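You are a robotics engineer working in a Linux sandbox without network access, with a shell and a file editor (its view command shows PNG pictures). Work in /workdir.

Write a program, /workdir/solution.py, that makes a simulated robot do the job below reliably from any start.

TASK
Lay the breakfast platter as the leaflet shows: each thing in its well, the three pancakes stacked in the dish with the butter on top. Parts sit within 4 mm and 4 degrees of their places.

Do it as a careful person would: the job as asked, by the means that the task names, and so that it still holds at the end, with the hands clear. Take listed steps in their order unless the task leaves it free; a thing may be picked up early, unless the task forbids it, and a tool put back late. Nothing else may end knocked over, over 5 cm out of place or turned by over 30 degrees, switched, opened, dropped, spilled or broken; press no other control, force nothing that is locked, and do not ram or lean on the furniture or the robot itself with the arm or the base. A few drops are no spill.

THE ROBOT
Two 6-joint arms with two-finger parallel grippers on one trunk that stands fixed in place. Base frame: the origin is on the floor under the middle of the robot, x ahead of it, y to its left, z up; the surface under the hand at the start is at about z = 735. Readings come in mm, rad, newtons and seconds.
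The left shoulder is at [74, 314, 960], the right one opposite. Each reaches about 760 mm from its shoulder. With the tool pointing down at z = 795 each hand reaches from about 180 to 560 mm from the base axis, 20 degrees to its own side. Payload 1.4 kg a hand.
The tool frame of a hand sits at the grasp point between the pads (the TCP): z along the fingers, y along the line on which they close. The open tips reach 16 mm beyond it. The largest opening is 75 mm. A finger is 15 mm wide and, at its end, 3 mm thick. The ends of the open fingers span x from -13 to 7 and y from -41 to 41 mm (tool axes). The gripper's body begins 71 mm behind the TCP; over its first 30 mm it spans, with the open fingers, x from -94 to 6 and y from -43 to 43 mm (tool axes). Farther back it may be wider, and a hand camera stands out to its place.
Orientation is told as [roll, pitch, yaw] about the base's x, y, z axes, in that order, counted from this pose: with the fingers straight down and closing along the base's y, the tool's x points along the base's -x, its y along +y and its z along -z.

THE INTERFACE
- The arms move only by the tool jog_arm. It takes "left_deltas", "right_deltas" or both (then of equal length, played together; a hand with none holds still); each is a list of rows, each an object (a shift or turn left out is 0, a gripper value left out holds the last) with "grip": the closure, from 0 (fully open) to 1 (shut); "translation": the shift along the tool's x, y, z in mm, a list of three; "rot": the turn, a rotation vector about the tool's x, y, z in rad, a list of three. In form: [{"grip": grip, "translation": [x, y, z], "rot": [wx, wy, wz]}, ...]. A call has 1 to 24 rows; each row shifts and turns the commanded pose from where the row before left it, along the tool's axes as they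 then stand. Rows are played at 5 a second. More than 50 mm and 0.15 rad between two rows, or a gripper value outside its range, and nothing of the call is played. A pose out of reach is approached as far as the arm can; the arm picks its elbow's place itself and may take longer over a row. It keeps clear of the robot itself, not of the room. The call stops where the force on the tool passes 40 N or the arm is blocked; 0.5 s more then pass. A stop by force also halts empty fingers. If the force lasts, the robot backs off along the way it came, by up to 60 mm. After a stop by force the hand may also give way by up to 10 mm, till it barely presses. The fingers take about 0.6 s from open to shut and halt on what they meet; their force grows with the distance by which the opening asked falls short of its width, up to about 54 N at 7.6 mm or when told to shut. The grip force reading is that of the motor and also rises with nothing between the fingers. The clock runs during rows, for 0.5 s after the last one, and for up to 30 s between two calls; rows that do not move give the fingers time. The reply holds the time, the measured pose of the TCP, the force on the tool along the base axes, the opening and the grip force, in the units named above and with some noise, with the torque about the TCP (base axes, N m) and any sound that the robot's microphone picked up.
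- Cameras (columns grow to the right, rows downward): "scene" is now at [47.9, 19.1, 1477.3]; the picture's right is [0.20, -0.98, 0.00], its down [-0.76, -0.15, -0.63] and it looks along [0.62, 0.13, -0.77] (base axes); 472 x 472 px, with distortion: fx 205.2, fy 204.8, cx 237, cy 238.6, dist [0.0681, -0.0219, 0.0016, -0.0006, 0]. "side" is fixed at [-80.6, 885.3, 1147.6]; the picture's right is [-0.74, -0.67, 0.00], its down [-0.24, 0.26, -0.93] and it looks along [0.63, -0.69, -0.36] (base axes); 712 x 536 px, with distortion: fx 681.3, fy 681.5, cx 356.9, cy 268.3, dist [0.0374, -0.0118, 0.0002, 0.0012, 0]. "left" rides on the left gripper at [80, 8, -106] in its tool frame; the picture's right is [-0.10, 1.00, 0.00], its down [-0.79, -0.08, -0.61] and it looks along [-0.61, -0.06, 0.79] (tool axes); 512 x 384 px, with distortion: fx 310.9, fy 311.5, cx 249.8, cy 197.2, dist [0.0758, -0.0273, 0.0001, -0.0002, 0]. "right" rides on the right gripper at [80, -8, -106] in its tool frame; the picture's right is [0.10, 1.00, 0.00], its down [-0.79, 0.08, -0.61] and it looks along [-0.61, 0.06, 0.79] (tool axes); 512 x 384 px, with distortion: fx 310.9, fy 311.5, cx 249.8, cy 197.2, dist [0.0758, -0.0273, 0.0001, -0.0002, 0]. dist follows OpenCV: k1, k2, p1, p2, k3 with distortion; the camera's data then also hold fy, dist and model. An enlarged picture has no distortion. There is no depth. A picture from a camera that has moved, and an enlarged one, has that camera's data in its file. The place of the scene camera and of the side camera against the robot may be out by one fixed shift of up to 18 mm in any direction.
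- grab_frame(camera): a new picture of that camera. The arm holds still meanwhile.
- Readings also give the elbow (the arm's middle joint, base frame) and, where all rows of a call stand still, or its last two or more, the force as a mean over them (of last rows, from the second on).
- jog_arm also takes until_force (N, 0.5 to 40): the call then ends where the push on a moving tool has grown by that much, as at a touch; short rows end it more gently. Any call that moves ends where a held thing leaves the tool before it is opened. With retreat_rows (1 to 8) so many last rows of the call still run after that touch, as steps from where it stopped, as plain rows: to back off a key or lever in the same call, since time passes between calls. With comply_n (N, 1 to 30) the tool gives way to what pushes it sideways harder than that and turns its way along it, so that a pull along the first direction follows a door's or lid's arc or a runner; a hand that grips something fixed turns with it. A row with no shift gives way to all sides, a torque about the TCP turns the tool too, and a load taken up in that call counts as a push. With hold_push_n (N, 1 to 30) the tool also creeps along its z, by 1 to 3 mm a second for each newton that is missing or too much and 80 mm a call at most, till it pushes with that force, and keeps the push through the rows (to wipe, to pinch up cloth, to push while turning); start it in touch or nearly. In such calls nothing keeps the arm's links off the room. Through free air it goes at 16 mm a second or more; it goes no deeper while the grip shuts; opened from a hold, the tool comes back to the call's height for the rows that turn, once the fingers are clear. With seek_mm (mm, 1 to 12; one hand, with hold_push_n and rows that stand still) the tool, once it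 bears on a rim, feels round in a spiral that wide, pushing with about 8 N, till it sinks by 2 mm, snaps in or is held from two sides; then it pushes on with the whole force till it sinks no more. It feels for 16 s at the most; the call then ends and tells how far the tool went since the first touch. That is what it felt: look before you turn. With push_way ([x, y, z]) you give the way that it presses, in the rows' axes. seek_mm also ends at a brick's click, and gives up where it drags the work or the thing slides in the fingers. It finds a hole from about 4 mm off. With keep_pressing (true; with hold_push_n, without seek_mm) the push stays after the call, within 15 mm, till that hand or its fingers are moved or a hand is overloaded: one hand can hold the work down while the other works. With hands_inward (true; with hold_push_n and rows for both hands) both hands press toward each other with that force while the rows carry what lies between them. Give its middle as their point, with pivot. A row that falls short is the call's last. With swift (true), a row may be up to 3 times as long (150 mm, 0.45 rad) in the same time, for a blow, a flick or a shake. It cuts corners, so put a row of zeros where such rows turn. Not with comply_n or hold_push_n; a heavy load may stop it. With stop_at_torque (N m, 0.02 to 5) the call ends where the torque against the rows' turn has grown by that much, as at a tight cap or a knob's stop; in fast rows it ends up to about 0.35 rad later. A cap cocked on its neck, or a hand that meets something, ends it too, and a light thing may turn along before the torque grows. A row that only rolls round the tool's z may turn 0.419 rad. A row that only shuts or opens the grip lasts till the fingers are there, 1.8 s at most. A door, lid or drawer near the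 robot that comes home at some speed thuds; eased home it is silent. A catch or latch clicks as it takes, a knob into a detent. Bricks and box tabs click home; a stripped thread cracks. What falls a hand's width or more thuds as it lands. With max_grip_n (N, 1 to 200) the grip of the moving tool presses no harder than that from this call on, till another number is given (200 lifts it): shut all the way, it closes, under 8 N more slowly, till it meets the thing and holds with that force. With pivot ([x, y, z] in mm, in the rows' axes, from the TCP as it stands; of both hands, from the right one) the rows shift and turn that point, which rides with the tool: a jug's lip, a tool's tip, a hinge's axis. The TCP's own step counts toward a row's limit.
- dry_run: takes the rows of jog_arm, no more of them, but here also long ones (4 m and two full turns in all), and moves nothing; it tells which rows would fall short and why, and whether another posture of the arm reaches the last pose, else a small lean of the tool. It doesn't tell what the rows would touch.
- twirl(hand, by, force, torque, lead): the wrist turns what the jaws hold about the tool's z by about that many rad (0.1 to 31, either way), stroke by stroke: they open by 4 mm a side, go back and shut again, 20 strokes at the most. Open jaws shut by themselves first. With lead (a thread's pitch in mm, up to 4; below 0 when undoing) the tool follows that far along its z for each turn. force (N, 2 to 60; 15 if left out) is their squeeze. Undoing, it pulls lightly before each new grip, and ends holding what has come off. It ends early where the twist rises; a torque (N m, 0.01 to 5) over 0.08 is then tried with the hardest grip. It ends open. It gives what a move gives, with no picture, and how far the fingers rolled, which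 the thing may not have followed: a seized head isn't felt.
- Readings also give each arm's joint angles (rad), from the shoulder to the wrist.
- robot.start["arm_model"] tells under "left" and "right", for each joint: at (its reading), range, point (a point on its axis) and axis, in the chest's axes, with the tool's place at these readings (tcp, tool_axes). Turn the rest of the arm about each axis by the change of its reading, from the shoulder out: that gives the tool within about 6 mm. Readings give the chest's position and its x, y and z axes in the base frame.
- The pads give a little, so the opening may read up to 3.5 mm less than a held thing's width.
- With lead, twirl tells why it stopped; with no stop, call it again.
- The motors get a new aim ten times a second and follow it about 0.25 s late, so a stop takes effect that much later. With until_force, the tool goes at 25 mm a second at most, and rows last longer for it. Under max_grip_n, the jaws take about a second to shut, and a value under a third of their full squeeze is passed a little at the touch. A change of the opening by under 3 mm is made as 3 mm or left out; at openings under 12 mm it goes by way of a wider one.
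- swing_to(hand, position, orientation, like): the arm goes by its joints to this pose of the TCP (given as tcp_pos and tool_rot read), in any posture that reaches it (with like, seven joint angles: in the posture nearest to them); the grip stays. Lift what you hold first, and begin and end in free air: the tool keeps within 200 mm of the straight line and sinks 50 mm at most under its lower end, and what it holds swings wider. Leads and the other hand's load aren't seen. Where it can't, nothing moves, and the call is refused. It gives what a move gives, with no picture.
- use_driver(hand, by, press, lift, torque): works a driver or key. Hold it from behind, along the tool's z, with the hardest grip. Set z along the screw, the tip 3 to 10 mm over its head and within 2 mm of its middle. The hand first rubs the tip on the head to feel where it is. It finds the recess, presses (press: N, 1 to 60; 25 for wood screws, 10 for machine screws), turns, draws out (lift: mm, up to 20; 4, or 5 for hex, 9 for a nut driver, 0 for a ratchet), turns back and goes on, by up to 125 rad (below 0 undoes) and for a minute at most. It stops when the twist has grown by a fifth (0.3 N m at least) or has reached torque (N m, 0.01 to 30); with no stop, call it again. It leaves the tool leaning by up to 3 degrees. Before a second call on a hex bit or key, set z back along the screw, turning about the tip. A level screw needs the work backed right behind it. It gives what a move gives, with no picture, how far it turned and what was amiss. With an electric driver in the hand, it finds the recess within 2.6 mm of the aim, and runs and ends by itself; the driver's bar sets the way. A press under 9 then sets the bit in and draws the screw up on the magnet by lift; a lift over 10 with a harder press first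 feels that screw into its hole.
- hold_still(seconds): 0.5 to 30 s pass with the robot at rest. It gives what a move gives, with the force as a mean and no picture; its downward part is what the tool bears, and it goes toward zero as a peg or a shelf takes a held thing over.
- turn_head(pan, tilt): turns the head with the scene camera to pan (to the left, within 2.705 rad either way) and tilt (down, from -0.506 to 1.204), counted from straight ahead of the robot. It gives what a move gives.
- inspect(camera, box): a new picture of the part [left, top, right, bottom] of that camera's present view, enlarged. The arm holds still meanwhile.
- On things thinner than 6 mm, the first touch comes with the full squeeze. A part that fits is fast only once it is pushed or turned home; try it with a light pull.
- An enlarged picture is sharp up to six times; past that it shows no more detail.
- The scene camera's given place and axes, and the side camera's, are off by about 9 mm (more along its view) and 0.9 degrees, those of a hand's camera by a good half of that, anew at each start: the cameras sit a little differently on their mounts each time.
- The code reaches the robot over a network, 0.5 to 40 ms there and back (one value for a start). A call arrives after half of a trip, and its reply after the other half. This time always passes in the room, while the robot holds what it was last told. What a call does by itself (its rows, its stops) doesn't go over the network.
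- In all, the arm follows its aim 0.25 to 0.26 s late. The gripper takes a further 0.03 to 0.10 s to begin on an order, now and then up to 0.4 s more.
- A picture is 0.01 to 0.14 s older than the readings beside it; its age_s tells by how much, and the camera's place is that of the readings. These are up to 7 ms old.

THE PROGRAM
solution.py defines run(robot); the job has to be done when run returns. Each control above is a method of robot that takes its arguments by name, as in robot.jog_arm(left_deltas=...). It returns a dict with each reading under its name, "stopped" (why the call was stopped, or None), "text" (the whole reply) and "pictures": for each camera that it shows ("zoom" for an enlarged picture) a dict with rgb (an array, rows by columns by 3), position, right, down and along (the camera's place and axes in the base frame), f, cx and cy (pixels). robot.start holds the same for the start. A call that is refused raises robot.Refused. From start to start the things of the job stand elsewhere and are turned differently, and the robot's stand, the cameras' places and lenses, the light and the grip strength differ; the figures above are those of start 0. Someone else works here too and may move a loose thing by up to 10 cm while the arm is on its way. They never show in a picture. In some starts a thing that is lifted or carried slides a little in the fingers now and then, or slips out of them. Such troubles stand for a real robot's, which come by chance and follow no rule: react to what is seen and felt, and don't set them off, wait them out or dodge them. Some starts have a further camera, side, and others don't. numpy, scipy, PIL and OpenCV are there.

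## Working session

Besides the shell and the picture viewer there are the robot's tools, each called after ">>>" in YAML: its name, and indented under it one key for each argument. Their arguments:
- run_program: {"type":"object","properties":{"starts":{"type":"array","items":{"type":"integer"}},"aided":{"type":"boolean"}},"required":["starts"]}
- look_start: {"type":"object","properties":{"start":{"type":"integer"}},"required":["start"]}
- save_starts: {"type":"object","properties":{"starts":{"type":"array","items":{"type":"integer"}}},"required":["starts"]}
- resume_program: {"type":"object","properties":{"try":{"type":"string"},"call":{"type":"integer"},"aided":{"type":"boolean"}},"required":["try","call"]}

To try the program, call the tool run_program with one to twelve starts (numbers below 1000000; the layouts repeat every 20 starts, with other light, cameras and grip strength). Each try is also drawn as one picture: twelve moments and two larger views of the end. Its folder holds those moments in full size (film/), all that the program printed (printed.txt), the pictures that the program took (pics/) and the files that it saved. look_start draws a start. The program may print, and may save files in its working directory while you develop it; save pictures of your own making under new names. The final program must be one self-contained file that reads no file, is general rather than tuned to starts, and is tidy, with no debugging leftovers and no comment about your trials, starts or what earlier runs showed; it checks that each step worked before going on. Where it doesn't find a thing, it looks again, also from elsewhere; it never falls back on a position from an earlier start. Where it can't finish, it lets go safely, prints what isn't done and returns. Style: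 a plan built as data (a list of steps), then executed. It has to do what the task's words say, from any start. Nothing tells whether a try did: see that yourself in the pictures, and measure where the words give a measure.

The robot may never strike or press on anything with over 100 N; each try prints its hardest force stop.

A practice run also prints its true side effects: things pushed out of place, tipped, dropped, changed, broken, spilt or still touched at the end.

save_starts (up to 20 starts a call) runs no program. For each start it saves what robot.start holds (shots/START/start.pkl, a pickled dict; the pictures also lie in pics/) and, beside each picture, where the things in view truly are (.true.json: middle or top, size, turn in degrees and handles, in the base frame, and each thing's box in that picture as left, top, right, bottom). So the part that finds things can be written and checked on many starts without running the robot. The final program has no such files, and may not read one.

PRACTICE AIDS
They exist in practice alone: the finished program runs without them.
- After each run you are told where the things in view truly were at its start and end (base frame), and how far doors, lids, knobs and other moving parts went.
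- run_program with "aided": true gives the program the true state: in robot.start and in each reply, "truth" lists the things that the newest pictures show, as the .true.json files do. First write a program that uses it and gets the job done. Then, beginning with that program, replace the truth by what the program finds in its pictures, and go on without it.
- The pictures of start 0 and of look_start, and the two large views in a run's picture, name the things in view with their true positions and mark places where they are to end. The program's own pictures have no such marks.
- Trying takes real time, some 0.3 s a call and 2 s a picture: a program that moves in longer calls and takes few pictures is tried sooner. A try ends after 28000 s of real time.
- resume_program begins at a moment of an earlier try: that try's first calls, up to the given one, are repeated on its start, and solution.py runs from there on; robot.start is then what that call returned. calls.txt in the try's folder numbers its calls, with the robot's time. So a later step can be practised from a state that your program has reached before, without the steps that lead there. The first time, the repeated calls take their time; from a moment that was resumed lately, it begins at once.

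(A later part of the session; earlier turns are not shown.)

```bash
cd /workdir && cat dev/src/e_platter.py dev/src/f_kinematics.py dev/src/h_hand.py
```

```text
# ---------------------------------------------------------------- the platter

TABLE, BOARD_TOP, PLATTER_TOP, WELL_DEPTH = 735., 743., 750., 5.
PLATTER_HALF, BOARD_HALF = np.array([115., 180.]), np.array([165., 120.])
ROUND_WELLS = {'dish': (-40, 0, 56), 'pot': (74, 40, 24), 'cruet': (74, -42, 22),
               'egg cup': (62, -135, 21), 'cup': (-62, -140, 25)}                                  # x, y, radius
SLOTS = {'napkin': (-20, 146, 67, 14), 'fork': (-28, 93, 78, 11.5), 'spoon': (-28, -88, 78, 11.5)}  # x, y, half sizes


def rectangle_edges(x, y, a, b, corner, step=7):
    """Points along a rectangle's sides, and the outward normals there."""
    u, v = (np.linspace(corner - half, half - corner, max(3, int(2 * (half - corner) / step))) for half in (a, b))
    rows = [(x + t, y + s * b, 0, s) for t in u for s in (-1, 1)] + [(x + s * a, y + t, s, 0) for t in v for s in (-1, 1)]
    return np.array(rows, float)


def platter_edges():
    """The edges of the platter's top, and the direction of the darker side of each."""
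    rows = [rectangle_edges(0, 0, *PLATTER_HALF, 22, 10)]
    rows += [rectangle_edges(*slot, 4) * (1, 1, -1, -1) for slot in SLOTS.values()]
    for x, y, r in ROUND_WELLS.values():
        a = around(int(r * 1.2))
        rows.append(np.c_[x + r * np.cos(a), y + r * np.sin(a), -np.cos(a), -np.sin(a)])
    rows = np.vstack(rows)
    return np.insert(rows[:, :2], 2, 0, axis=1), np.insert(rows[:, 2:], 2, 0, axis=1)


PLATTER_EDGES = platter_edges()


def wooden(tone):
    return (tone[..., 1] > -.14) & (tone[..., 2] > .24)


def plan_view(view, image, z, centre, half, step):
    """The picture laid out on a level plane: rows along x, columns along y. Also tells which cells it covers."""
    x, y = (c + np.arange(-h, h + 1e-6, step) for c, h in zip(centre, half))
    points = np.stack(np.broadcast_arrays(x[:, None], y, z), -1)
    uv = view.project(points)
    return sample(image, uv), view.contains(uv), points


def search_platter(view, guess, spread, twist):
    """The level pose, within `spread` mm and `twist` rad of the guess, at which the platter's edges show best."""
    step, size = 2., 230
    tone, covered, _ = plan_view(view, view.tone, guess[2, 3], guess[:2, 3], (size + spread,) * 2, step)
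    usable = cv2.erode((wooden(tone) & covered).astype(np.uint8), np.ones((3, 3)))
    slope = np.stack(np.gradient(tone[..., 0]), -1) * usable[..., None]
    steep = np.linalg.norm(slope, axis=-1, keepdims=True)
    slope = cv2.GaussianBlur(slope * np.clip((steep - .015) / .04, 0, 1) / (steep + 1e-6), (0, 0), 1.3)
    best = (-np.inf,)
    for yaw in heading(guess) + np.arange(-twist, twist + 1e-6, 1.5 * DEG):
        points, darker = (p @ rot_z(yaw).T for p in PLATTER_EDGES)
        cells = np.round((points[:, :2] + size) / step).astype(int)
        template = np.zeros((int(2 * size / step) + 1,) * 2 + (2,), np.float32)
        template[cells[:, 0], cells[:, 1]] = -darker[:, :2]
        _, score, _, (j, i) = cv2.minMaxLoc(cv2.matchTemplate(slope.astype(np.float32), template, cv2.TM_CCORR))
        if score > best[0]:
            best = (score, pose(rot_z(yaw), guess[:3, 3] + (i * step - spread, j * step - spread, 0)))
    return best[1]


def fit_platter(view, T, reaches, hiding=(), prior=None):
    def edges_of(T, view):
        points, darker = apply(T, PLATTER_EDGES[0]), PLATTER_EDGES[1] @ T[:3, :3].T
        seen = view.sees(points, hiding)
        for side in (-2.5, 2.5):
            seen &= wooden(sample(view.tone, view.project(points + side * darker)))
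        return points[seen], np.cross(darker[seen], T[:3, 2]), seen.mean(), darker[seen]
    return fit_edges(T, [view], edges_of, reaches, prior)


def mosaic(tiles):
    """One large view from enlarged pictures that were all taken from the same place."""
    first = tiles[0]
    R = aligning(first.told[:3, 2], unit(sum(tile.rays(tile.size / 2) for tile in tiles))) @ first.told[:3, :3]
    corners = np.vstack([tile.rays(np.array([(0, 0), (1, 0), (0, 1), (1, 1)]) * tile.size) for tile in tiles]) @ R
    focal = min(tile.focal[0] for tile in tiles)
    corners = corners[:, :2] / corners[:, 2:] * focal
    low, size = corners.min(0), np.ptp(corners, axis=0).astype(int)
    grid = np.dstack(np.meshgrid(np.arange(size[0]) + low[0], np.arange(size[1]) + low[1], [focal]))
    points = (first.told[:3, 3] + grid @ R.T).astype(np.float32)
    total, weight = np.zeros(grid.shape, np.float32), np.full(grid.shape[:2] + (1,), 1e-6, np.float32)
    for tile in tiles:
        uv = tile.project(points)
        inside = np.clip(np.minimum(uv, tile.size - 1 - uv).min(-1, keepdims=True), 0, 20)
        total, weight = total + inside * sample(tile.rgb, uv), weight + inside
    return View(dict(rgb=total / weight, f=focal, cx=-low[0], cy=-low[1], position=first.told[:3, 3],
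                     right=R[:, 0], down=R[:, 1], along=R[:, 2]), first.camera)


# ---------------------------------------------------------------- the arms' geometry and its errors

SIDES = {'left': 1., 'right': -1.}
JOINT_RANGE = np.array([[-2.583, -1.536, .035, -1.536, .035, -2.059], [3.019, 2.059, 3.054, 1.536, 3.107, 2.059]])
WRIST_TO_TCP = np.array([44, 0, 166.3])
UPPER_ARM, FOREARM = 264., np.hypot(245, 60)


def shoulder(hand):
    return np.array([60., 300 * SIDES[hand], 960])


def chain(hand, q):
    """The tool's pose, a point on each joint's axis, and each axis."""
    s = SIDES[hand]
    points, axes, R = [shoulder(hand)], [-s * UP], rot_z(-s * q[0])
    for offset, axis, joint in (((20, 0, 0), (0, 1, 0), rot_y(q[1])),
                                ((0, 0, 264), (0, 1, 0), rot_y(q[2] - np.pi / 2)),
                                ((245, 0, 60), (0, 1, 0), rot_y(q[3])),
                                ((74, 0, 0), (0, 0, s), rot_z(s * (q[4] - np.pi / 2))),
                                ((0, 0, 0), (-s, 0, 0), rot_x(-s * q[5]))):
        points.append(points[-1] + R @ offset)
        axes.append(R @ axis)
        R = R @ joint
    R = R @ rot_y(np.pi / 2)
    return pose(R, points[-1] + R @ WRIST_TO_TCP), np.array(points), np.array(axes)


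def forward(hand, q):
    return chain(hand, q)[0]


def joints_for(hand, T):
    """Joint angles for any array of tool poses, and the reach that is left in mm."""
    s, R = SIDES[hand], T[..., :3, :3]
    w = T[..., :3, 3] - R @ WRIST_TO_TCP - shoulder(hand)
    azimuth = np.arctan2(w[..., 1], w[..., 0])
    c, n = np.cos(azimuth)[..., None], np.sin(azimuth)[..., None]
    radial, lateral = c * R[..., 0, :] + n * R[..., 1, :], c * R[..., 1, :] - n * R[..., 0, :]
    pitch = np.pi / 2 + wrap(np.arctan2(-R[..., 2, 2], radial[..., 2]) - np.pi / 2)
    u, v = np.hypot(w[..., 0], w[..., 1]) - 20 - 74 * np.cos(pitch), w[..., 2] + 74 * np.sin(pitch)
    d = np.hypot(u, v)
    lift = np.arctan2(u, v) - np.arccos(np.clip((UPPER_ARM ** 2 + d ** 2 - FOREARM ** 2) / (2 * UPPER_ARM * d), -1, 1))
    elbow = np.arccos(np.clip((d ** 2 - UPPER_ARM ** 2 - FOREARM ** 2) / (2 * UPPER_ARM * FOREARM), -1, 1)) + np.arctan2(60, 245)
    q = np.stack([-s * azimuth, lift, elbow, pitch - lift - elbow + np.pi / 2,
                  s * np.arcsin(np.clip(lateral[..., 2], -1, 1)) + np.pi / 2,
                  -s * np.arctan2(lateral[..., 0], lateral[..., 1])], -1)
    return q, UPPER_ARM + FOREARM - d


def gravity_torque(hand, q):
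    T, P, axes = chain(hand, q)
    centres = np.array([(P[1] + P[2]) / 2, (P[2] + P[3]) / 2, (P[3] + P[4]) / 2,
                        P[4] + T[:3, :3] @ (0, 0, 15), P[4] + T[:3, :3] @ (10, 0, 70)])
    weights = 9.81e-3 * np.array([1.4, 1., .45, .4, .6])
    moments = np.array([weights[max(j - 1, 0):] @ (centres[max(j - 1, 0):] - P[j]) for j in range(6)])
    return (np.cross(moments, -UP) * axes).sum(1)


class ArmModel:
    """Where a hand and its camera truly are, given the motors' readings; learnt from pictures of the platter.

    The parameters are, six each: the base's pose, the camera's mounting, and for each joint
    its zero, its give under load and its play.
    """
    UNITS = np.array([[1, 1, 1, DEG, DEG, DEG]] * 2 + [[DEG] * 6] * 3)
    EXPECTED = UNITS * [[0, 0, 0, 0, -.7, 0], [0] * 6, [0] * 6, [0, .055, .03, .5, .55, .05], [-.19, -.075, -.03, -.04, -.09, -.085]]
    SPREAD = UNITS * [[25, 25, 25, .4, .5, 1.5], [3.5, 3, 6, .45, .45, .45], [.6, .7, .7, 2, 2, 2], [.01, .03, .06, .35, .35, .3], [.05] * 6]

    def __init__(self, hand, mount):
        self.hand, self.told_mount, self.values, self.sightings = hand, mount, self.EXPECTED.copy(), []

    def base(self, values=None):
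        return twisted(np.eye(4), (self.values if values is None else values)[0], shoulder(self.hand))

    def mount(self, values=None):
        x = (self.values if values is None else values)[1]
        return self.told_mount @ pose(turn(x[3:]), x[:3])

    def bend(self, q, drive, values=None):
        zero, give, play = (self.values if values is None else values)[2:]
        return zero + give * gravity_torque(self.hand, q) + play * np.tanh(drive / .004)

    def tool(self, q, drive, values=None):
        """The tool's true pose at joint readings q, with the motors aiming `drive` beyond them."""
        return self.base(values) @ forward(self.hand, q + self.bend(q, drive, values))

    def readings_for(self, T, drive=0.):
        """The joint readings at which the tool truly has the pose T."""
        true = q = joints_for(self.hand, inverse(self.base()) @ T)[0]
        for _ in range(2):
            q = true - self.bend(q, drive)
        return q

    def learn(self, q, drive, camera, information):
        """Take in one measured pose of the camera, with its information about a twist at the camera."""
        covariance = np.linalg.inv(information) + np.diag([.35] * 3 + [.07 * DEG] * 3) ** 2
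        self.sightings.append((q, drive, camera, np.linalg.cholesky(np.linalg.inv(covariance)).T))

        def misses(z):
            values = self.EXPECTED + self.SPREAD * z.reshape(5, 6)
            return np.array([weight @ twist_between(seen, self.tool(q, drive, values) @ self.mount(values), seen[:3, 3])
                             for q, drive, seen, weight in self.sightings])
        z = ((self.values - self.EXPECTED) / self.SPREAD).ravel()
        now = misses(z)
        J, trust = np.stack([(misses(z + 1e-3 * e) - now) / 1e-3 for e in np.eye(30)], -1), np.ones(len(now))
        for _ in range(4):
            A = (J * trust[:, None, None]).reshape(-1, 30)
            z = z - np.linalg.solve(A.T @ A + np.eye(30), A.T @ (now * trust[:, None]).ravel() + z)
            now = misses(z)
            trust = 1 / np.sqrt(1 + (now ** 2).sum(1) / 60)
        self.values = self.EXPECTED + self.SPREAD * z.reshape(5, 6)
        self.misses = now



# ---------------------------------------------------------------- the hand's shape and its grasps

FULL_OPENING = 75.
# Sections through a finger, in tool axes: z, front edge x, back edge x, thickness.
FINGER = np.array([(16, 7, -6, 3), (6, 7.5, -14, 4.5), (-5, 8, -23, 6), (-15, 8.5, -32, 8), (-25, 9, -42, 12),
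                   (-33, 9.5, -54, 15.5), (-41, 10, -68, 19), (-47, 10.5, -93, 22), (-62, 11, -94, 23)])
FINGER_POINTS = np.array([(x, y, z) for z, front, back, thick in FINGER
                          for x in np.linspace(back, front, int((front - back) / (7 + thick / 2)) + 2)
                          for y in ((0, thick) if z > 10 or x in (back, front) else (thick,))])
BODY_POINTS = np.array([(x, y, -66) for x in np.linspace(-96, 8, 6) for y in np.linspace(-43, 43, 5)]
                       + [(x, y, z) for x in (-100, 6) for y in (-43, -14, 14, 43) for z in (-82, -102)]
                       + [(x, 0, -111) for x in (20, 40, 60)]
                       + [(x, y, z) for x, z in ((71, -113), (88, -99), (103, -117)) for y in (-20, 0, 20)], float)
MOTOR_RADIUS = 42.


def finger_points(T, opening):
    """Points on the fingers, for any array of tool poses and openings."""
    half = np.asarray(opening)[..., None, None] / 2 * T[..., None, :3, 1]
    return np.concatenate([apply(T, FINGER_POINTS) + half, apply(T, FINGER_POINTS * (1, -1, 1)) - half], -2)


def motor_centres(hand, q, T):
    """The middles of the three wrist motors, for any array of joint angles and their tool poses."""
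    azimuth, pitch = -SIDES[hand] * q[..., 0], q[..., 1:4].sum(-1, keepdims=True) - np.pi / 2
    radial = np.stack([np.cos(azimuth), np.sin(azimuth), 0 * azimuth], -1)
    wrist = T[..., :3, 3] - T[..., :3, :3] @ WRIST_TO_TCP
    return np.stack([wrist, wrist + 72 * (radial * np.sin(pitch) + UP * np.cos(pitch)),
                     wrist - 74 * (radial * np.cos(pitch) - UP * np.sin(pitch))], -2)


def hand_triangles(opening):
    """What hides things from the hand's own camera, slightly enlarged."""
    def skin(sections):
        rings = np.array([[(x0, y0, z), (x1, y0, z), (x1, y1, z), (x0, y1, z)] for z, x0, x1, y0, y1 in sections])
        a, b = rings[:-1], rings[1:]
        a2, b2 = np.roll(a, 1, 1), np.roll(b, 1, 1)
        return np.stack([a, a2, b, a2, b2, b], 2).reshape(-1, 3, 3)
    finger = skin([(z + 2, back - 1, front + 1, opening / 2 - 1 - z / 40, opening / 2 + thick + 2)
                   for z, front, back, thick in FINGER[[0, 3, 7, 8]]])
    faces = np.vstack([finger, finger * (1, -1, 1), skin([(z, -94, 10, -66, 66) for z in (-59, -100)])])
    return np.vstack([faces, faces[:, ::-1]])


@dataclass
class Spot:
    """Where the pads meet a thing that stands as it is meant to; heights count from its bottom."""
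    width: float
    height: float
    tips: float = 0.            # the least height of the fingertips
    x: float = 0.
    y: float = 0.
    yaw: float = 0.             # degrees
    lean: float = 0.            # degrees
    depth: float = 8.           # how far the tips reach past the spot
    cost: float = 0.
    pitches: range = range(-140, 141, 7)    # degrees about the line on which the fingers close


class Grasps:
    """The tool's poses in a thing's frame: [variant that the thing's symmetry makes equal, type of grasp]."""

    def __init__(self, kind, force, symmetry, spots, frame=np.eye(3)):
        bottom = (SHAPES[kind].vertices @ frame)[:, 2].min()
        poses, rows = [], []
        for spot in spots:
            for pitch in spot.pitches:
                R = rot_x(spot.lean * DEG) @ rot_z(spot.yaw * DEG) @ rot_y(pitch * DEG) @ DOWN
                drop = max(-R[2] @ (x, 0, spot.depth) for x in FINGER[0, 1:3])
                at = np.array([spot.x, spot.y, bottom + max(spot.height, spot.tips + drop)])
                poses.append(pose(frame) @ pose(R, at - (FINGER[0, 0] - spot.depth) * R[:, 2]))
                rows.append((spot.width, spot.cost))
        self.poses = np.array([pose(rot_z(a)) for a in around(symmetry)])[:, None] @ np.array(poses)
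        self.force, (self.width, self.cost) = force, np.array(rows).T


STEEP = range(-48, 49, 4)
HANDLE_SPOTS = [Spot(19.2, tips + 3.5, tips, x, yaw=yaw, cost=cost + shallow, pitches=STEEP) for yaw in (0, 180)
                for x, cost in ((3.5, .5), (-10, .1), (-25, 0), (-45, .5), (-67, 1)) for tips, shallow in ((4.5, 0), (7, 1))]
GRASPS = {kind: Grasps(kind, *rest) for kind, rest in {      # force, symmetry, spots
    'dish': (200, 36, [Spot(3.6, 20, 12.5, y=63.6, yaw=yaw, lean=-6, pitches=STEEP[::2]) for yaw in (0, 180)]),
    'pancake': (3, 36, [Spot(56, 13, 4), Spot(56, 17, 8, cost=.7)]),
    'butter': (3, 4, [Spot(22.2, 8, 3, pitches=STEEP), Spot(22.2, 12, 7, cost=1, pitches=STEEP)]),
    'egg cup': (30, 36, [Spot(42, 35, depth=11)]),
    'egg': (10, 36, [Spot(42.6, 24), Spot(42.6, 24, depth=4, cost=1.5)]
            + [Spot(54, 27, lean=lean, cost=2, pitches=range(1)) for lean in (-90, 90)]),
    'cruet': (30, 36, [Spot(41.6, 32), Spot(41.6, 42, cost=.5)]),
    'pot': (30, 36, [Spot(46, 20, 9), Spot(46, 30, cost=.5)]),
    'lid': (30, 36, [Spot(14.6, 22, 14)]),
    'cup': (30, 1, [Spot(58, 38, yaw=side + yaw, cost=abs(yaw) / 60) for side in (0, 180) for yaw in range(-30, 31, 10)]),
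    'napkin': (12, 1, [Spot(32, 16, 8.5, x, yaw=yaw, cost=abs(x) / 45, pitches=STEEP) for yaw in (0, 180) for x in (0, -28, 28)],
               rot_y(-np.pi / 2)),
    'fork': (30, 1, HANDLE_SPOTS),
    'spoon': (30, 1, HANDLE_SPOTS),
}.items()}
```

```bash
cd /workdir && cat dev/src/g_world.py
```

```text
# ---------------------------------------------------------------- the table and what lies on it

CELL = 2.
GRID_CENTRE, GRID_HALF = np.array([480., 0.]), np.array([420., 860.])
GRID = np.dstack(np.meshgrid(*(c + np.arange(-h, h + 1, CELL) for c, h in zip(GRID_CENTRE, GRID_HALF)), indexing='ij'))
RING_ON_BOARD = (117, -80, 7)
SHAPES['slab'] = Shape(bar(-100, 155, 880, 0, 60, ''))     # the plate on which the arms stand
SLAB_CENTRE = np.array([0., 0., 835.])


def cells(points):
    """Flat indices into a height map."""
    ij = np.clip(((points[..., :2] - GRID[0, 0]) / CELL + .5).astype(np.int32), 0, np.array(GRID.shape[:2], np.int32) - 1)
    return ij[..., 0] * GRID.shape[1] + ij[..., 1]


def disc(radius):
    n = int(round(radius / CELL))
    return (np.hypot(*np.mgrid[-n:n + 1, -n:n + 1]) <= n + .3).astype(np.uint8)


def grid_in(T):
    return (GRID - T[:2, 3]) @ rot_z(heading(T))[:2, :2]


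def beyond_rectangle(points, half, corner):
    """How far points lie outside a rectangle with round corners; negative inside."""
    over = np.abs(points) - half + corner
    return np.linalg.norm(np.maximum(over, 0), axis=-1) + np.minimum(over.max(-1), 0) - corner


def raise_to(heights, points):
    np.maximum.at(heights.reshape(-1), cells(points), points[:, 2])


def likeness(tone, colour):
    """How well tones, taken against the wood's, agree with a colour: 0 to 1."""
    mean, spread = np.array(COLOURS[colour], np.float32)
    return 1 / (1 + (((tone - mean) / spread) ** 2).sum(-1) / 6) ** 3


def wood_tone(view, platter):
    uv = view.project(apply(platter, np.insert(np.mgrid[-100:101:8., -165:166:8.].reshape(2, -1).T, 2, 0, axis=1)))
    tone = sample(view.tone, uv)
    return np.median(tone[view.contains(uv) & wooden(tone)], 0)


@dataclass(eq=False)
class Thing:
    kind: str
    pose: np.ndarray = None     # None while it is lost
    seat: np.ndarray = None     # its place in the platter's frame
    views: list = field(default_factory=list)       # pictures of it where it now lies
    last_seen: np.ndarray = None
    failures: list = field(default_factory=list)    # hands and tool poses with which a grasp went wrong

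    @property
    def shape(self):
        return SHAPES[self.kind]

    def triangles(self):
        return apply(self.pose, self.shape.vertices)[self.shape.faces]

    def points(self):
        return apply(self.pose, np.vstack([self.shape.points, self.shape.vertices]))


class World:
    """Everything seen so far, in a frame in which the platter is level."""

    def __init__(self, platter):
        self.platter, self.boards, self.fixtures, self.things = platter, [], [], []
        self.slab = Thing('slab', pose(p=SLAB_CENTRE))
        self.wood = {}                                                  # the wood's tone in each camera
        self.leaflet = np.zeros(GRID.shape[:2], np.float32)             # heights
        self.clutter = np.zeros(GRID.shape[:2], bool)                   # where something unknown may stand
        self.level()

    def level(self):
        """Rebuild the height map of the table, the boards and the platter."""
        ground = np.full(GRID.shape[:2], TABLE, np.float32)
        for board in self.boards:
            ground[beyond_rectangle(grid_in(board), BOARD_HALF, 15) < 0] = BOARD_TOP
        local = grid_in(self.platter)
        ground[beyond_rectangle(local, PLATTER_HALF, 20) < 0] = PLATTER_TOP
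        for x, y, r in ROUND_WELLS.values():
            ground[np.linalg.norm(local - (x, y), axis=-1) < r] = PLATTER_TOP - WELL_DEPTH
        for x, y, a, b in SLOTS.values():
            ground[(np.abs(local - (x, y)) < (a, b)).all(-1)] = PLATTER_TOP - WELL_DEPTH
        for fixture in self.fixtures:
            raise_to(ground, fixture.points())
        self.ground, self.sunken = ground, (beyond_rectangle(local, PLATTER_HALF, 20) < -3).reshape(-1)
        front = np.mean([board[0, 3] - BOARD_HALF[0] for board in self.boards] or [self.platter[0, 3] - 170])
        self.on_table = (GRID[..., 0] > max(front, 190)).reshape(-1)

    def others(self, thing=None):
        return [other for other in self.things if other is not thing and other.pose is not None]

    def heights(self, without=None):
        heights = self.ground.copy()
        for other in self.others(without):
            raise_to(heights, other.points())
        return cv2.morphologyEx(heights, cv2.MORPH_CLOSE, np.ones((2, 2), np.uint8))

    def hiding(self, view, centre, radius, without=None):
        """The triangles of whatever may stand between a camera and a ball."""
        eye = view.pose[:3, 3]
        way = unit(centre - eye)
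        near = [other for other in self.others(without)
                if np.linalg.norm(np.cross(other.pose[:3, 3] - eye, way)) < radius + other.shape.radius]
        return view.blockers + [other.triangles() for other in near + [self.slab]]

    def tones(self, view, uv=None):
        return (view.tone if uv is None else sample(view.tone, uv)) - self.wood[view.camera]

    def find_boards(self, view):
        tone, covered, _ = plan_view(view, self.tones(view), BOARD_TOP, GRID_CENTRE, GRID_HALF, CELL)
        evidence = (likeness(tone, 'green') - likeness(tone, 'wood')) * covered
        self.boards = []
        for side in (1, -1):
            best, n = (0,), 105
            for yaw in np.arange(-12, 12.1, 1.) * DEG:
                local = np.mgrid[-n:n + 1, -n:n + 1].transpose(1, 2, 0) * CELL @ rot_z(yaw)[:2, :2]
                beyond = (np.abs(local) - BOARD_HALF).max(-1)
                template = (np.clip(-beyond, -1, 1) * (beyond < 16)).astype(np.float32)
                score = cv2.filter2D(evidence, -1, template) * (side * grid_in(self.platter)[..., 1] > 200)
                if score.max() > best[0]:
                    best = (score.max(), pose(rot_z(yaw), (*GRID.reshape(-1, 2)[score.argmax()], BOARD_TOP)))
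            if best[0] > 4000:
                self.boards.append(best[1])
                if side > 0:
                    self.fixtures = [Thing('ring', best[1] @ pose(p=RING_ON_BOARD))]
        self.level()

    def find_leaflet(self, view):
        """The leaflet leans back from its lower edge, which is where paper begins behind the platter."""
        tone, covered, points = plan_view(view, self.tones(view), TABLE, self.platter[:2, 3] + (290, 0), (170, 340), CELL)
        paper = ((tone[..., 1] > -.08) & (tone[..., 2] < -.26) & covered).astype(np.uint8)
        paper = cv2.morphologyEx(paper, cv2.MORPH_OPEN, np.ones((2, 9), np.uint8))
        front = points[paper.argmax(0), np.arange(paper.shape[1]), :2][paper.any(0)]
        best = (60, None)
        for yaw in np.arange(-30, 30.1, .5) * DEG:
            local = front @ rot_z(yaw)[:2, :2]
            agree = np.abs(local[:, :1] - local[:, 0]) < 2.5
            row = agree[agree.sum(1).argmax()] if len(front) else agree
            if row.sum() > best[0]:
                best = (row.sum(), pose(rot_z(yaw), (*front[row].mean(0), TABLE)))
        edge = best[1] if best[1] is not None else self.platter @ pose(p=(170, 0, 0))
        local = grid_in(edge)
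        within = (local[..., 0] > -2) & (np.abs(local[..., 1]) < 240)
        self.leaflet = np.where(within, TABLE + np.minimum(8 + 1.5 * local[..., 0], 270), 0).astype(np.float32)
        self.leaflet_edge = edge

    def find_clutter(self, view):
        """Mark sharp outlines that belong to nothing known."""
        tone, covered, _ = plan_view(view, self.tones(view), TABLE, GRID_CENTRE, GRID_HALF, CELL)
        steep = np.linalg.norm(np.stack(np.gradient(tone, axis=(0, 1)), -1) * CONTRAST[:, None], axis=-2)
        odd = ((steep * (.6, 1)).max(-1) > .07) | (likeness(tone, 'wood') < .03) | ~covered
        known = (self.ground > TABLE).astype(np.uint8)
        for thing in self.others():
            known.reshape(-1)[cells(view.on_plane(view.project(thing.points()), TABLE))] = 1
        odd &= (cv2.dilate(known, disc(18)) == 0) & (GRID[..., 0] > 260) & (np.abs(grid_in(self.platter)[..., 1]) > 340)
        odd &= cv2.erode(self.on_table.reshape(odd.shape).astype(np.uint8), disc(20)) > 0
        self.clutter = cv2.morphologyEx(odd.astype(np.uint8), cv2.MORPH_CLOSE, disc(16)) > 0

    # -- measuring things

    def resting(self, thing):
        """A prior that makes a thing touch what is under it, and lie flat where that is flat."""
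        heights = self.heights(thing)
        floor, bumps = cv2.erode(heights, disc(4)).reshape(-1), cv2.dilate(heights, disc(2)).reshape(-1)

        def prior(T):
            points = apply(T, thing.shape.points[:1500])
            under = cells(points)
            gap = np.clip(0, (points[:, 2] - bumps[under]).min(), (points[:, 2] - floor[under]).min())
            firm = 1 / (1.2 + (points[:, 2] - floor[under]).min() - (points[:, 2] - bumps[under]).min())
            up = T[2, :3]
            faces = np.vstack([np.eye(3), -np.eye(3)]) if thing.kind in BOXES else np.array([UP, -UP, unit(up * (1, 1, 0))])
            lean = np.cross(T[:3, :3] @ faces[(faces @ up).argmax()], UP)
            flat = bumps[under].max() - floor[under].min() < 1 and np.linalg.norm(lean) < .35
            stiff = 0 if thing.kind == 'egg' else 1 / DEG if flat else .2 / DEG if thing.kind in RIVALS else .04 / DEG
            return np.diag([0, 0, firm, stiff, stiff, 0]), np.r_[0, 0, -gap * firm, stiff * lean]
        return prior

    def seated(self, thing):
        """A prior that gives a thing the height and the attitude that it has in its place."""
        seat = self.platter @ thing.seat
        stiff = 0 if thing.kind == 'egg' else 5 / DEG

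        def prior(T):
            lean = np.cross(T[:3, :3] @ seat[2, :3], UP)
            return np.diag([0, 0, 2, stiff, stiff, 0]), np.r_[0, 0, 2 * (seat - T)[2, 3], stiff * lean]
        return prior

    def mark_wells(self, view):
        """Keep the wells' rims from being taken for the outlines of things."""
        view.taken = np.zeros(view.rgb.shape[:2], np.uint8)
        for x, y, r in ROUND_WELLS.values():
            a = around(60)
            rim = apply(self.platter, np.c_[x + r * np.cos(a), y + r * np.sin(a), 0 * a])
            uv = view.project(rim)
            if view.contains(uv, -200).all():
                width = int(2 + 1.2 / view.mm_per_pixel(rim).mean())
                cv2.polylines(view.taken, [np.round(uv).astype(np.int32)], True, 1, width)

    def fit(self, thing, T, views, reaches, prior, shape=None):
        """Fit a thing's outline; the result also has `grade`, 0 to 1, for outline and colours together."""
        shape = shape or thing.shape
        hiding = {view: self.hiding(view, T[:3, 3], shape.radius, thing) for view in views}

        def edges_of(T, view):
            points, along, share = outline(shape, T, view, hiding[view])
            shown = (points[:, 2] > PLATTER_TOP) | ~self.sunken[cells(points)]
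            return points[shown], along[shown], share, None
        fit = fit_edges(T, views, edges_of, reaches, prior)
        points, colours = apply(fit.pose, shape.points[:400]), shape.colours[shape.point_face[:400]]
        grades = []
        for view, match in zip(views, fit.match):
            seen = view.sees(points, hiding[view] + [apply(fit.pose, shape.vertices)[shape.faces]])
            tone = self.tones(view, view.project(points))
            likes = [likeness(tone[seen & (colours == c)], c) for c in set(colours)]
            weights = [min(len(like), 4 if c == 'steel' else 12) for c, like in zip(set(colours), likes)]
            colour = sum(w * like.mean() for w, like in zip(weights, likes) if w) / max(sum(weights), 1)
            grades.append(match * min(1., colour / (.45 if view.camera == 'scene' else .22)))
        fit.grade = float(np.dot(grades, fit.sight) / max(sum(fit.sight), .3))
        fit.merit = fit.grade + .5 * fit.closeness
        return fit

    def unexplained(self, view, without=None):
        """The pixels that show the table's working area, less the things known there."""
        small = np.dstack(np.meshgrid(*(np.arange(0, n, 4.) for n in view.size)))
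        spots = view.on_plane(small, PLATTER_TOP + 5)
        local = np.abs(apply(inverse(self.platter), spots) - (60, 0, 0))
        inside = (local[..., 0] < 270) & (local[..., 1] < 600) & (self.leaflet.reshape(-1)[cells(spots)] < TABLE + 60)
        inside[inside] = view.sees(spots[inside], view.blockers + [self.slab.triangles()])
        mask = cv2.resize(inside.astype(np.uint8), tuple(view.size), interpolation=cv2.INTER_NEAREST)
        for other in self.others(without):
            uv = view.project(apply(other.pose, other.shape.vertices))
            if view.contains(uv).any():
                cv2.fillConvexPoly(mask, cv2.convexHull(uv.astype(np.int32)), 0)
        return mask

    def candidates(self, thing, view, near=None, count=7):
        """Spots on the table where the picture suggests this thing."""
        tone, colour = self.tones(view), LOOKS[thing.kind][0]
        like = likeness(tone, colour)
        if colour != 'shell':
            like /= like + likeness(tone, 'wood') + likeness(tone, 'green') + .1
        like *= self.unexplained(view, thing)
        z = BOARD_TOP + min(thing.shape.height / 2, 20)
        score, covered, points = plan_view(view, like, z, GRID_CENTRE, GRID_HALF, 2 * CELL)
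        blur = {'dish': 28, 'lid': 4, 'butter': 6, 'fork': 8, 'spoon': 8}.get(thing.kind, 11)
        score = cv2.GaussianBlur(score * covered, (0, 0), blur / (2 * CELL))
        if near is not None:
            score *= np.linalg.norm(points[..., :2] - near[:2], axis=-1) < 160
        if thing.kind == 'egg':
            score[score < .3] = 0
            score[score > 0] *= roundness(view, points[score > 0], 23)
        peaks = np.flatnonzero((score == cv2.dilate(score, disc(8))) & (score > .2 * score.max()) & (score > .02))
        return points.reshape(-1, 3)[peaks[np.argsort(-score.reshape(-1)[peaks])[:count]]]

    def guesses(self, thing, view, spot, attitudes, count=3):
        """The poses near a spot at which the thing's colours and outline roughly agree with the picture."""
        shape, eye = thing.shape, view.pose[:3, 3]
        floor = cv2.erode(self.heights(thing), disc(6)).reshape(-1)
        frame = aligning(UP, unit(spot - eye))
        play, distance = int(6 + shape.radius / 4) * 2, np.linalg.norm(spot - eye)
        n = int(shape.radius * 1.6 + play)
        patch = spot + np.insert(np.mgrid[-n:n + 1, -n:n + 1].transpose(1, 2, 0), 2, 0, axis=-1) @ frame.T
        tone = self.tones(view, view.project(patch))
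        slope_a, slope_b = np.gradient(tone * CONTRAST, axis=(0, 1))
        energy = (slope_a ** 2 + slope_b ** 2).sum(-1)
        doubled = np.dstack([(slope_a ** 2 - slope_b ** 2).sum(-1), 2 * (slope_a * slope_b).sum(-1)]) / (energy + .002)[..., None]
        doubled = cv2.GaussianBlur(doubled, (0, 0), 1.5).reshape(-1, 2)
        names = sorted(set(shape.colours))
        likes = np.array([cv2.GaussianBlur(likeness(tone, c), (0, 0), 1).ravel() for c in names])
        steps = np.mgrid[-play:play + 1:2, -play:play + 1:2].reshape(2, -1).T
        own, colours = shape.points[:260], shape.colours[shape.point_face[:260]]

        def to_patch(points):
            d = (points - eye) @ frame
            return d[:, :2] / d[:, 2:] * distance

        def indices(points):
            ij = np.clip(np.round(to_patch(points)).astype(int) + n + steps[:, None], 0, 2 * n)
            return ij[..., 0] * (2 * n + 1) + ij[..., 1]

        def settle(T, through):
            """T slid along a camera ray until it rests."""
            for _ in range(2):
                points = apply(T, own)
                T = shifted(T, -through / through[2] * (points[:, 2] - floor[cells(points)]).min())
            return T

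        found = []
        for R in attitudes:
            key = own[(colours == LOOKS[thing.kind][0]) & (shape.normals[shape.point_face[:260]] @ R.T @ frame[:, 2] < 0)]
            T = settle(pose(R, spot - R @ (key.mean(0) if len(key) else np.zeros(3))), frame[:, 2])
            seen = view.sees(apply(T, own), [apply(T, shape.vertices)[shape.faces]])
            points, along, _ = outline(shape, T, view, count=70)
            if seen.sum() < 10 or len(points) < 10:
                continue
            angle = 2 * np.arctan2(*(to_patch(points + along) - to_patch(points)).T[::-1])
            edge = -(doubled[indices(points)] * np.c_[np.cos(angle), np.sin(angle)]).sum(-1).mean(1)
            score = 2 * edge + likes[np.searchsorted(names, colours[seen]), indices(apply(T, own[seen]))].mean(1)
            step = frame[:, :2] @ steps[score.argmax()] * np.linalg.norm(T[:3, 3] - eye) / distance
            found.append((score.max(), settle(shifted(T, step), frame[:, 2])))
        return [T for _, T in sorted(found, key=lambda pair: -pair[0])[:count]]

    def search(self, thing, view, near=None):
        """The best fit of a lost thing anywhere in a picture, or near a point; None if there is none."""
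        best, prior, reaches = None, self.resting(thing), (4, 3, 2, 1.5, 1)
        self.mark_wells(view)
        spots = self.candidates(thing, view, near)
        for attitudes, handicap in zip(LOOKS[thing.kind][1:], (0, .2)):
            for spot in spots:
                for T in self.guesses(thing, view, spot, attitudes):
                    fit = self.fit(thing, T, [view], reaches, prior)
                    if thing.kind in RIVALS and fit.grade > .4:
                        if self.fit(thing, fit.pose, [view], reaches[2:], prior, SHAPES[RIVALS[thing.kind]]).grade > fit.grade:
                            continue
                    fit.merit -= handicap
                    if best is None or fit.merit > best.merit:
                        best = fit
                if best and best.grade > SURE:
                    break
            if best and best.grade > LIKELY:
                break
        return best

    def refine(self, thing, T, views, prior):
        """The best fit to several pictures among the poses that look much like T."""
        if thing.kind == 'cup':
            T = self.fit(thing, T, views, (3, 2, 1.5), prior, SHAPES['bare cup']).pose
            T = max((T @ pose(rot_z(a)) for a in around(60)), key=lambda T: self.handle_evidence(thing, T, views))
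        starts = [T @ pose(R) for R in FLAT + LOOKALIKES.get(thing.kind, [])]
        fits = sorted((self.fit(thing, T, views, (5, 3, 2), prior) for T in starts), key=lambda fit: -fit.merit)
        best = max((self.fit(thing, fit.pose, views, (2, 1.5, 1, 1), prior) for fit in fits[:3]), key=lambda fit: fit.merit)
        best.pose = usual_way_up(thing.kind, best.pose)
        if thing.seat is not None and np.linalg.norm((self.platter @ thing.seat - best.pose)[:3, 3]) < 9:
            seated = self.fit(thing, best.pose, views, (3, 2, 1.5, 1, 1), self.seated(thing))
            log('  free', best); log('  seat', seated)
            best = seated if seated.merit > best.merit - .06 else best
        return best

    def handle_evidence(self, cup, T, views):
        """Each bit of the handle's outline counts for this pose if the pictures show it, and against if not."""
        total = 0.
        for view in views:
            hiding = self.hiding(view, T[:3, 3], cup.shape.radius, cup)
            points, along, _ = outline(cup.shape, T, view, hiding, 260)
            handle = np.linalg.norm(apply(inverse(T), points)[:, :2], axis=1) > 31
            if handle.sum() > 1:
                _, offset, clear = find_edges(view, points[handle], along[handle], 1.5)
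                blue = likeness(self.tones(view, view.project(points[handle])), 'blue')
                total += (clear * np.exp(-offset ** 2 / 3) * (.7 + .3 * (blue > .02)) - .35).sum()
        return total

    def move_platter(self, T):
        """Take over a new level pose of the platter; what stands on it goes along."""
        T = pose(rot_z(heading(T)), (*T[:2, 3], PLATTER_TOP))
        for thing in self.others():
            if self.on_platter(thing.pose):
                thing.pose, thing.views = T @ inverse(self.platter) @ thing.pose, []
        self.platter = T
        self.level()

    def on_platter(self, T, margin=0.):
        return beyond_rectangle(apply(inverse(self.platter), T[:3, 3])[:2], PLATTER_HALF, 20) < margin


RIVALS = {'fork': 'spoon', 'spoon': 'fork'}
SURE, LIKELY = .88, .75


def usual_way_up(kind, T):
    """Of the poses that look the same, the one that is most like the thing's pose on the platter."""
    if kind == 'napkin':
        turns = [flip @ rot_z(a) for flip in (np.eye(3), rot_x(np.pi)) for a in around(360)]
        return T @ pose(max(turns, key=lambda R: (T[0, :3] @ R[:, 2]) - T[2, :3] @ R[:, 0]))
    return T @ pose(rot_x(np.pi)) if kind in ('pancake', 'butter') and T[2, 2] < 0 else T


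def roundness(view, centres, radius):
    """How much of the outline of a ball at each of these centres shows in the picture."""
    scale = 1 / np.median(view.mm_per_pixel(centres)) if len(centres) else 1
    slope_v, slope_u = np.gradient(view.tone * CONTRAST, axis=(0, 1))
    energy = (slope_u ** 2 + slope_v ** 2).sum(-1)
    doubled = np.dstack([(slope_u ** 2 - slope_v ** 2).sum(-1), 2 * (slope_u * slope_v).sum(-1)]) / (energy + .0008 / scale ** 2)[..., None]
    doubled = cv2.GaussianBlur(doubled, (0, 0), 2 * scale)
    way = unit(centres - view.pose[:3, 3])
    first = unit(np.cross(way, (0, 1, 0)))
    a = around(24)[:, None]
    uv = view.project(centres[:, None] + radius * (np.cos(a) * first[:, None] + np.sin(a) * np.cross(way, first)[:, None]))
    out = unit(uv - uv.mean(1, keepdims=True))
    weights = np.stack([out[..., 0] ** 2 - out[..., 1] ** 2, 2 * out[..., 0] * out[..., 1]], -1)
    parts = [(sample(doubled, uv[i:i + 30000]) * weights[i:i + 30000]).sum(-1).mean(1) for i in range(0, len(uv), 30000)]
    return np.maximum(np.concatenate(parts + [[]]), 0)
```

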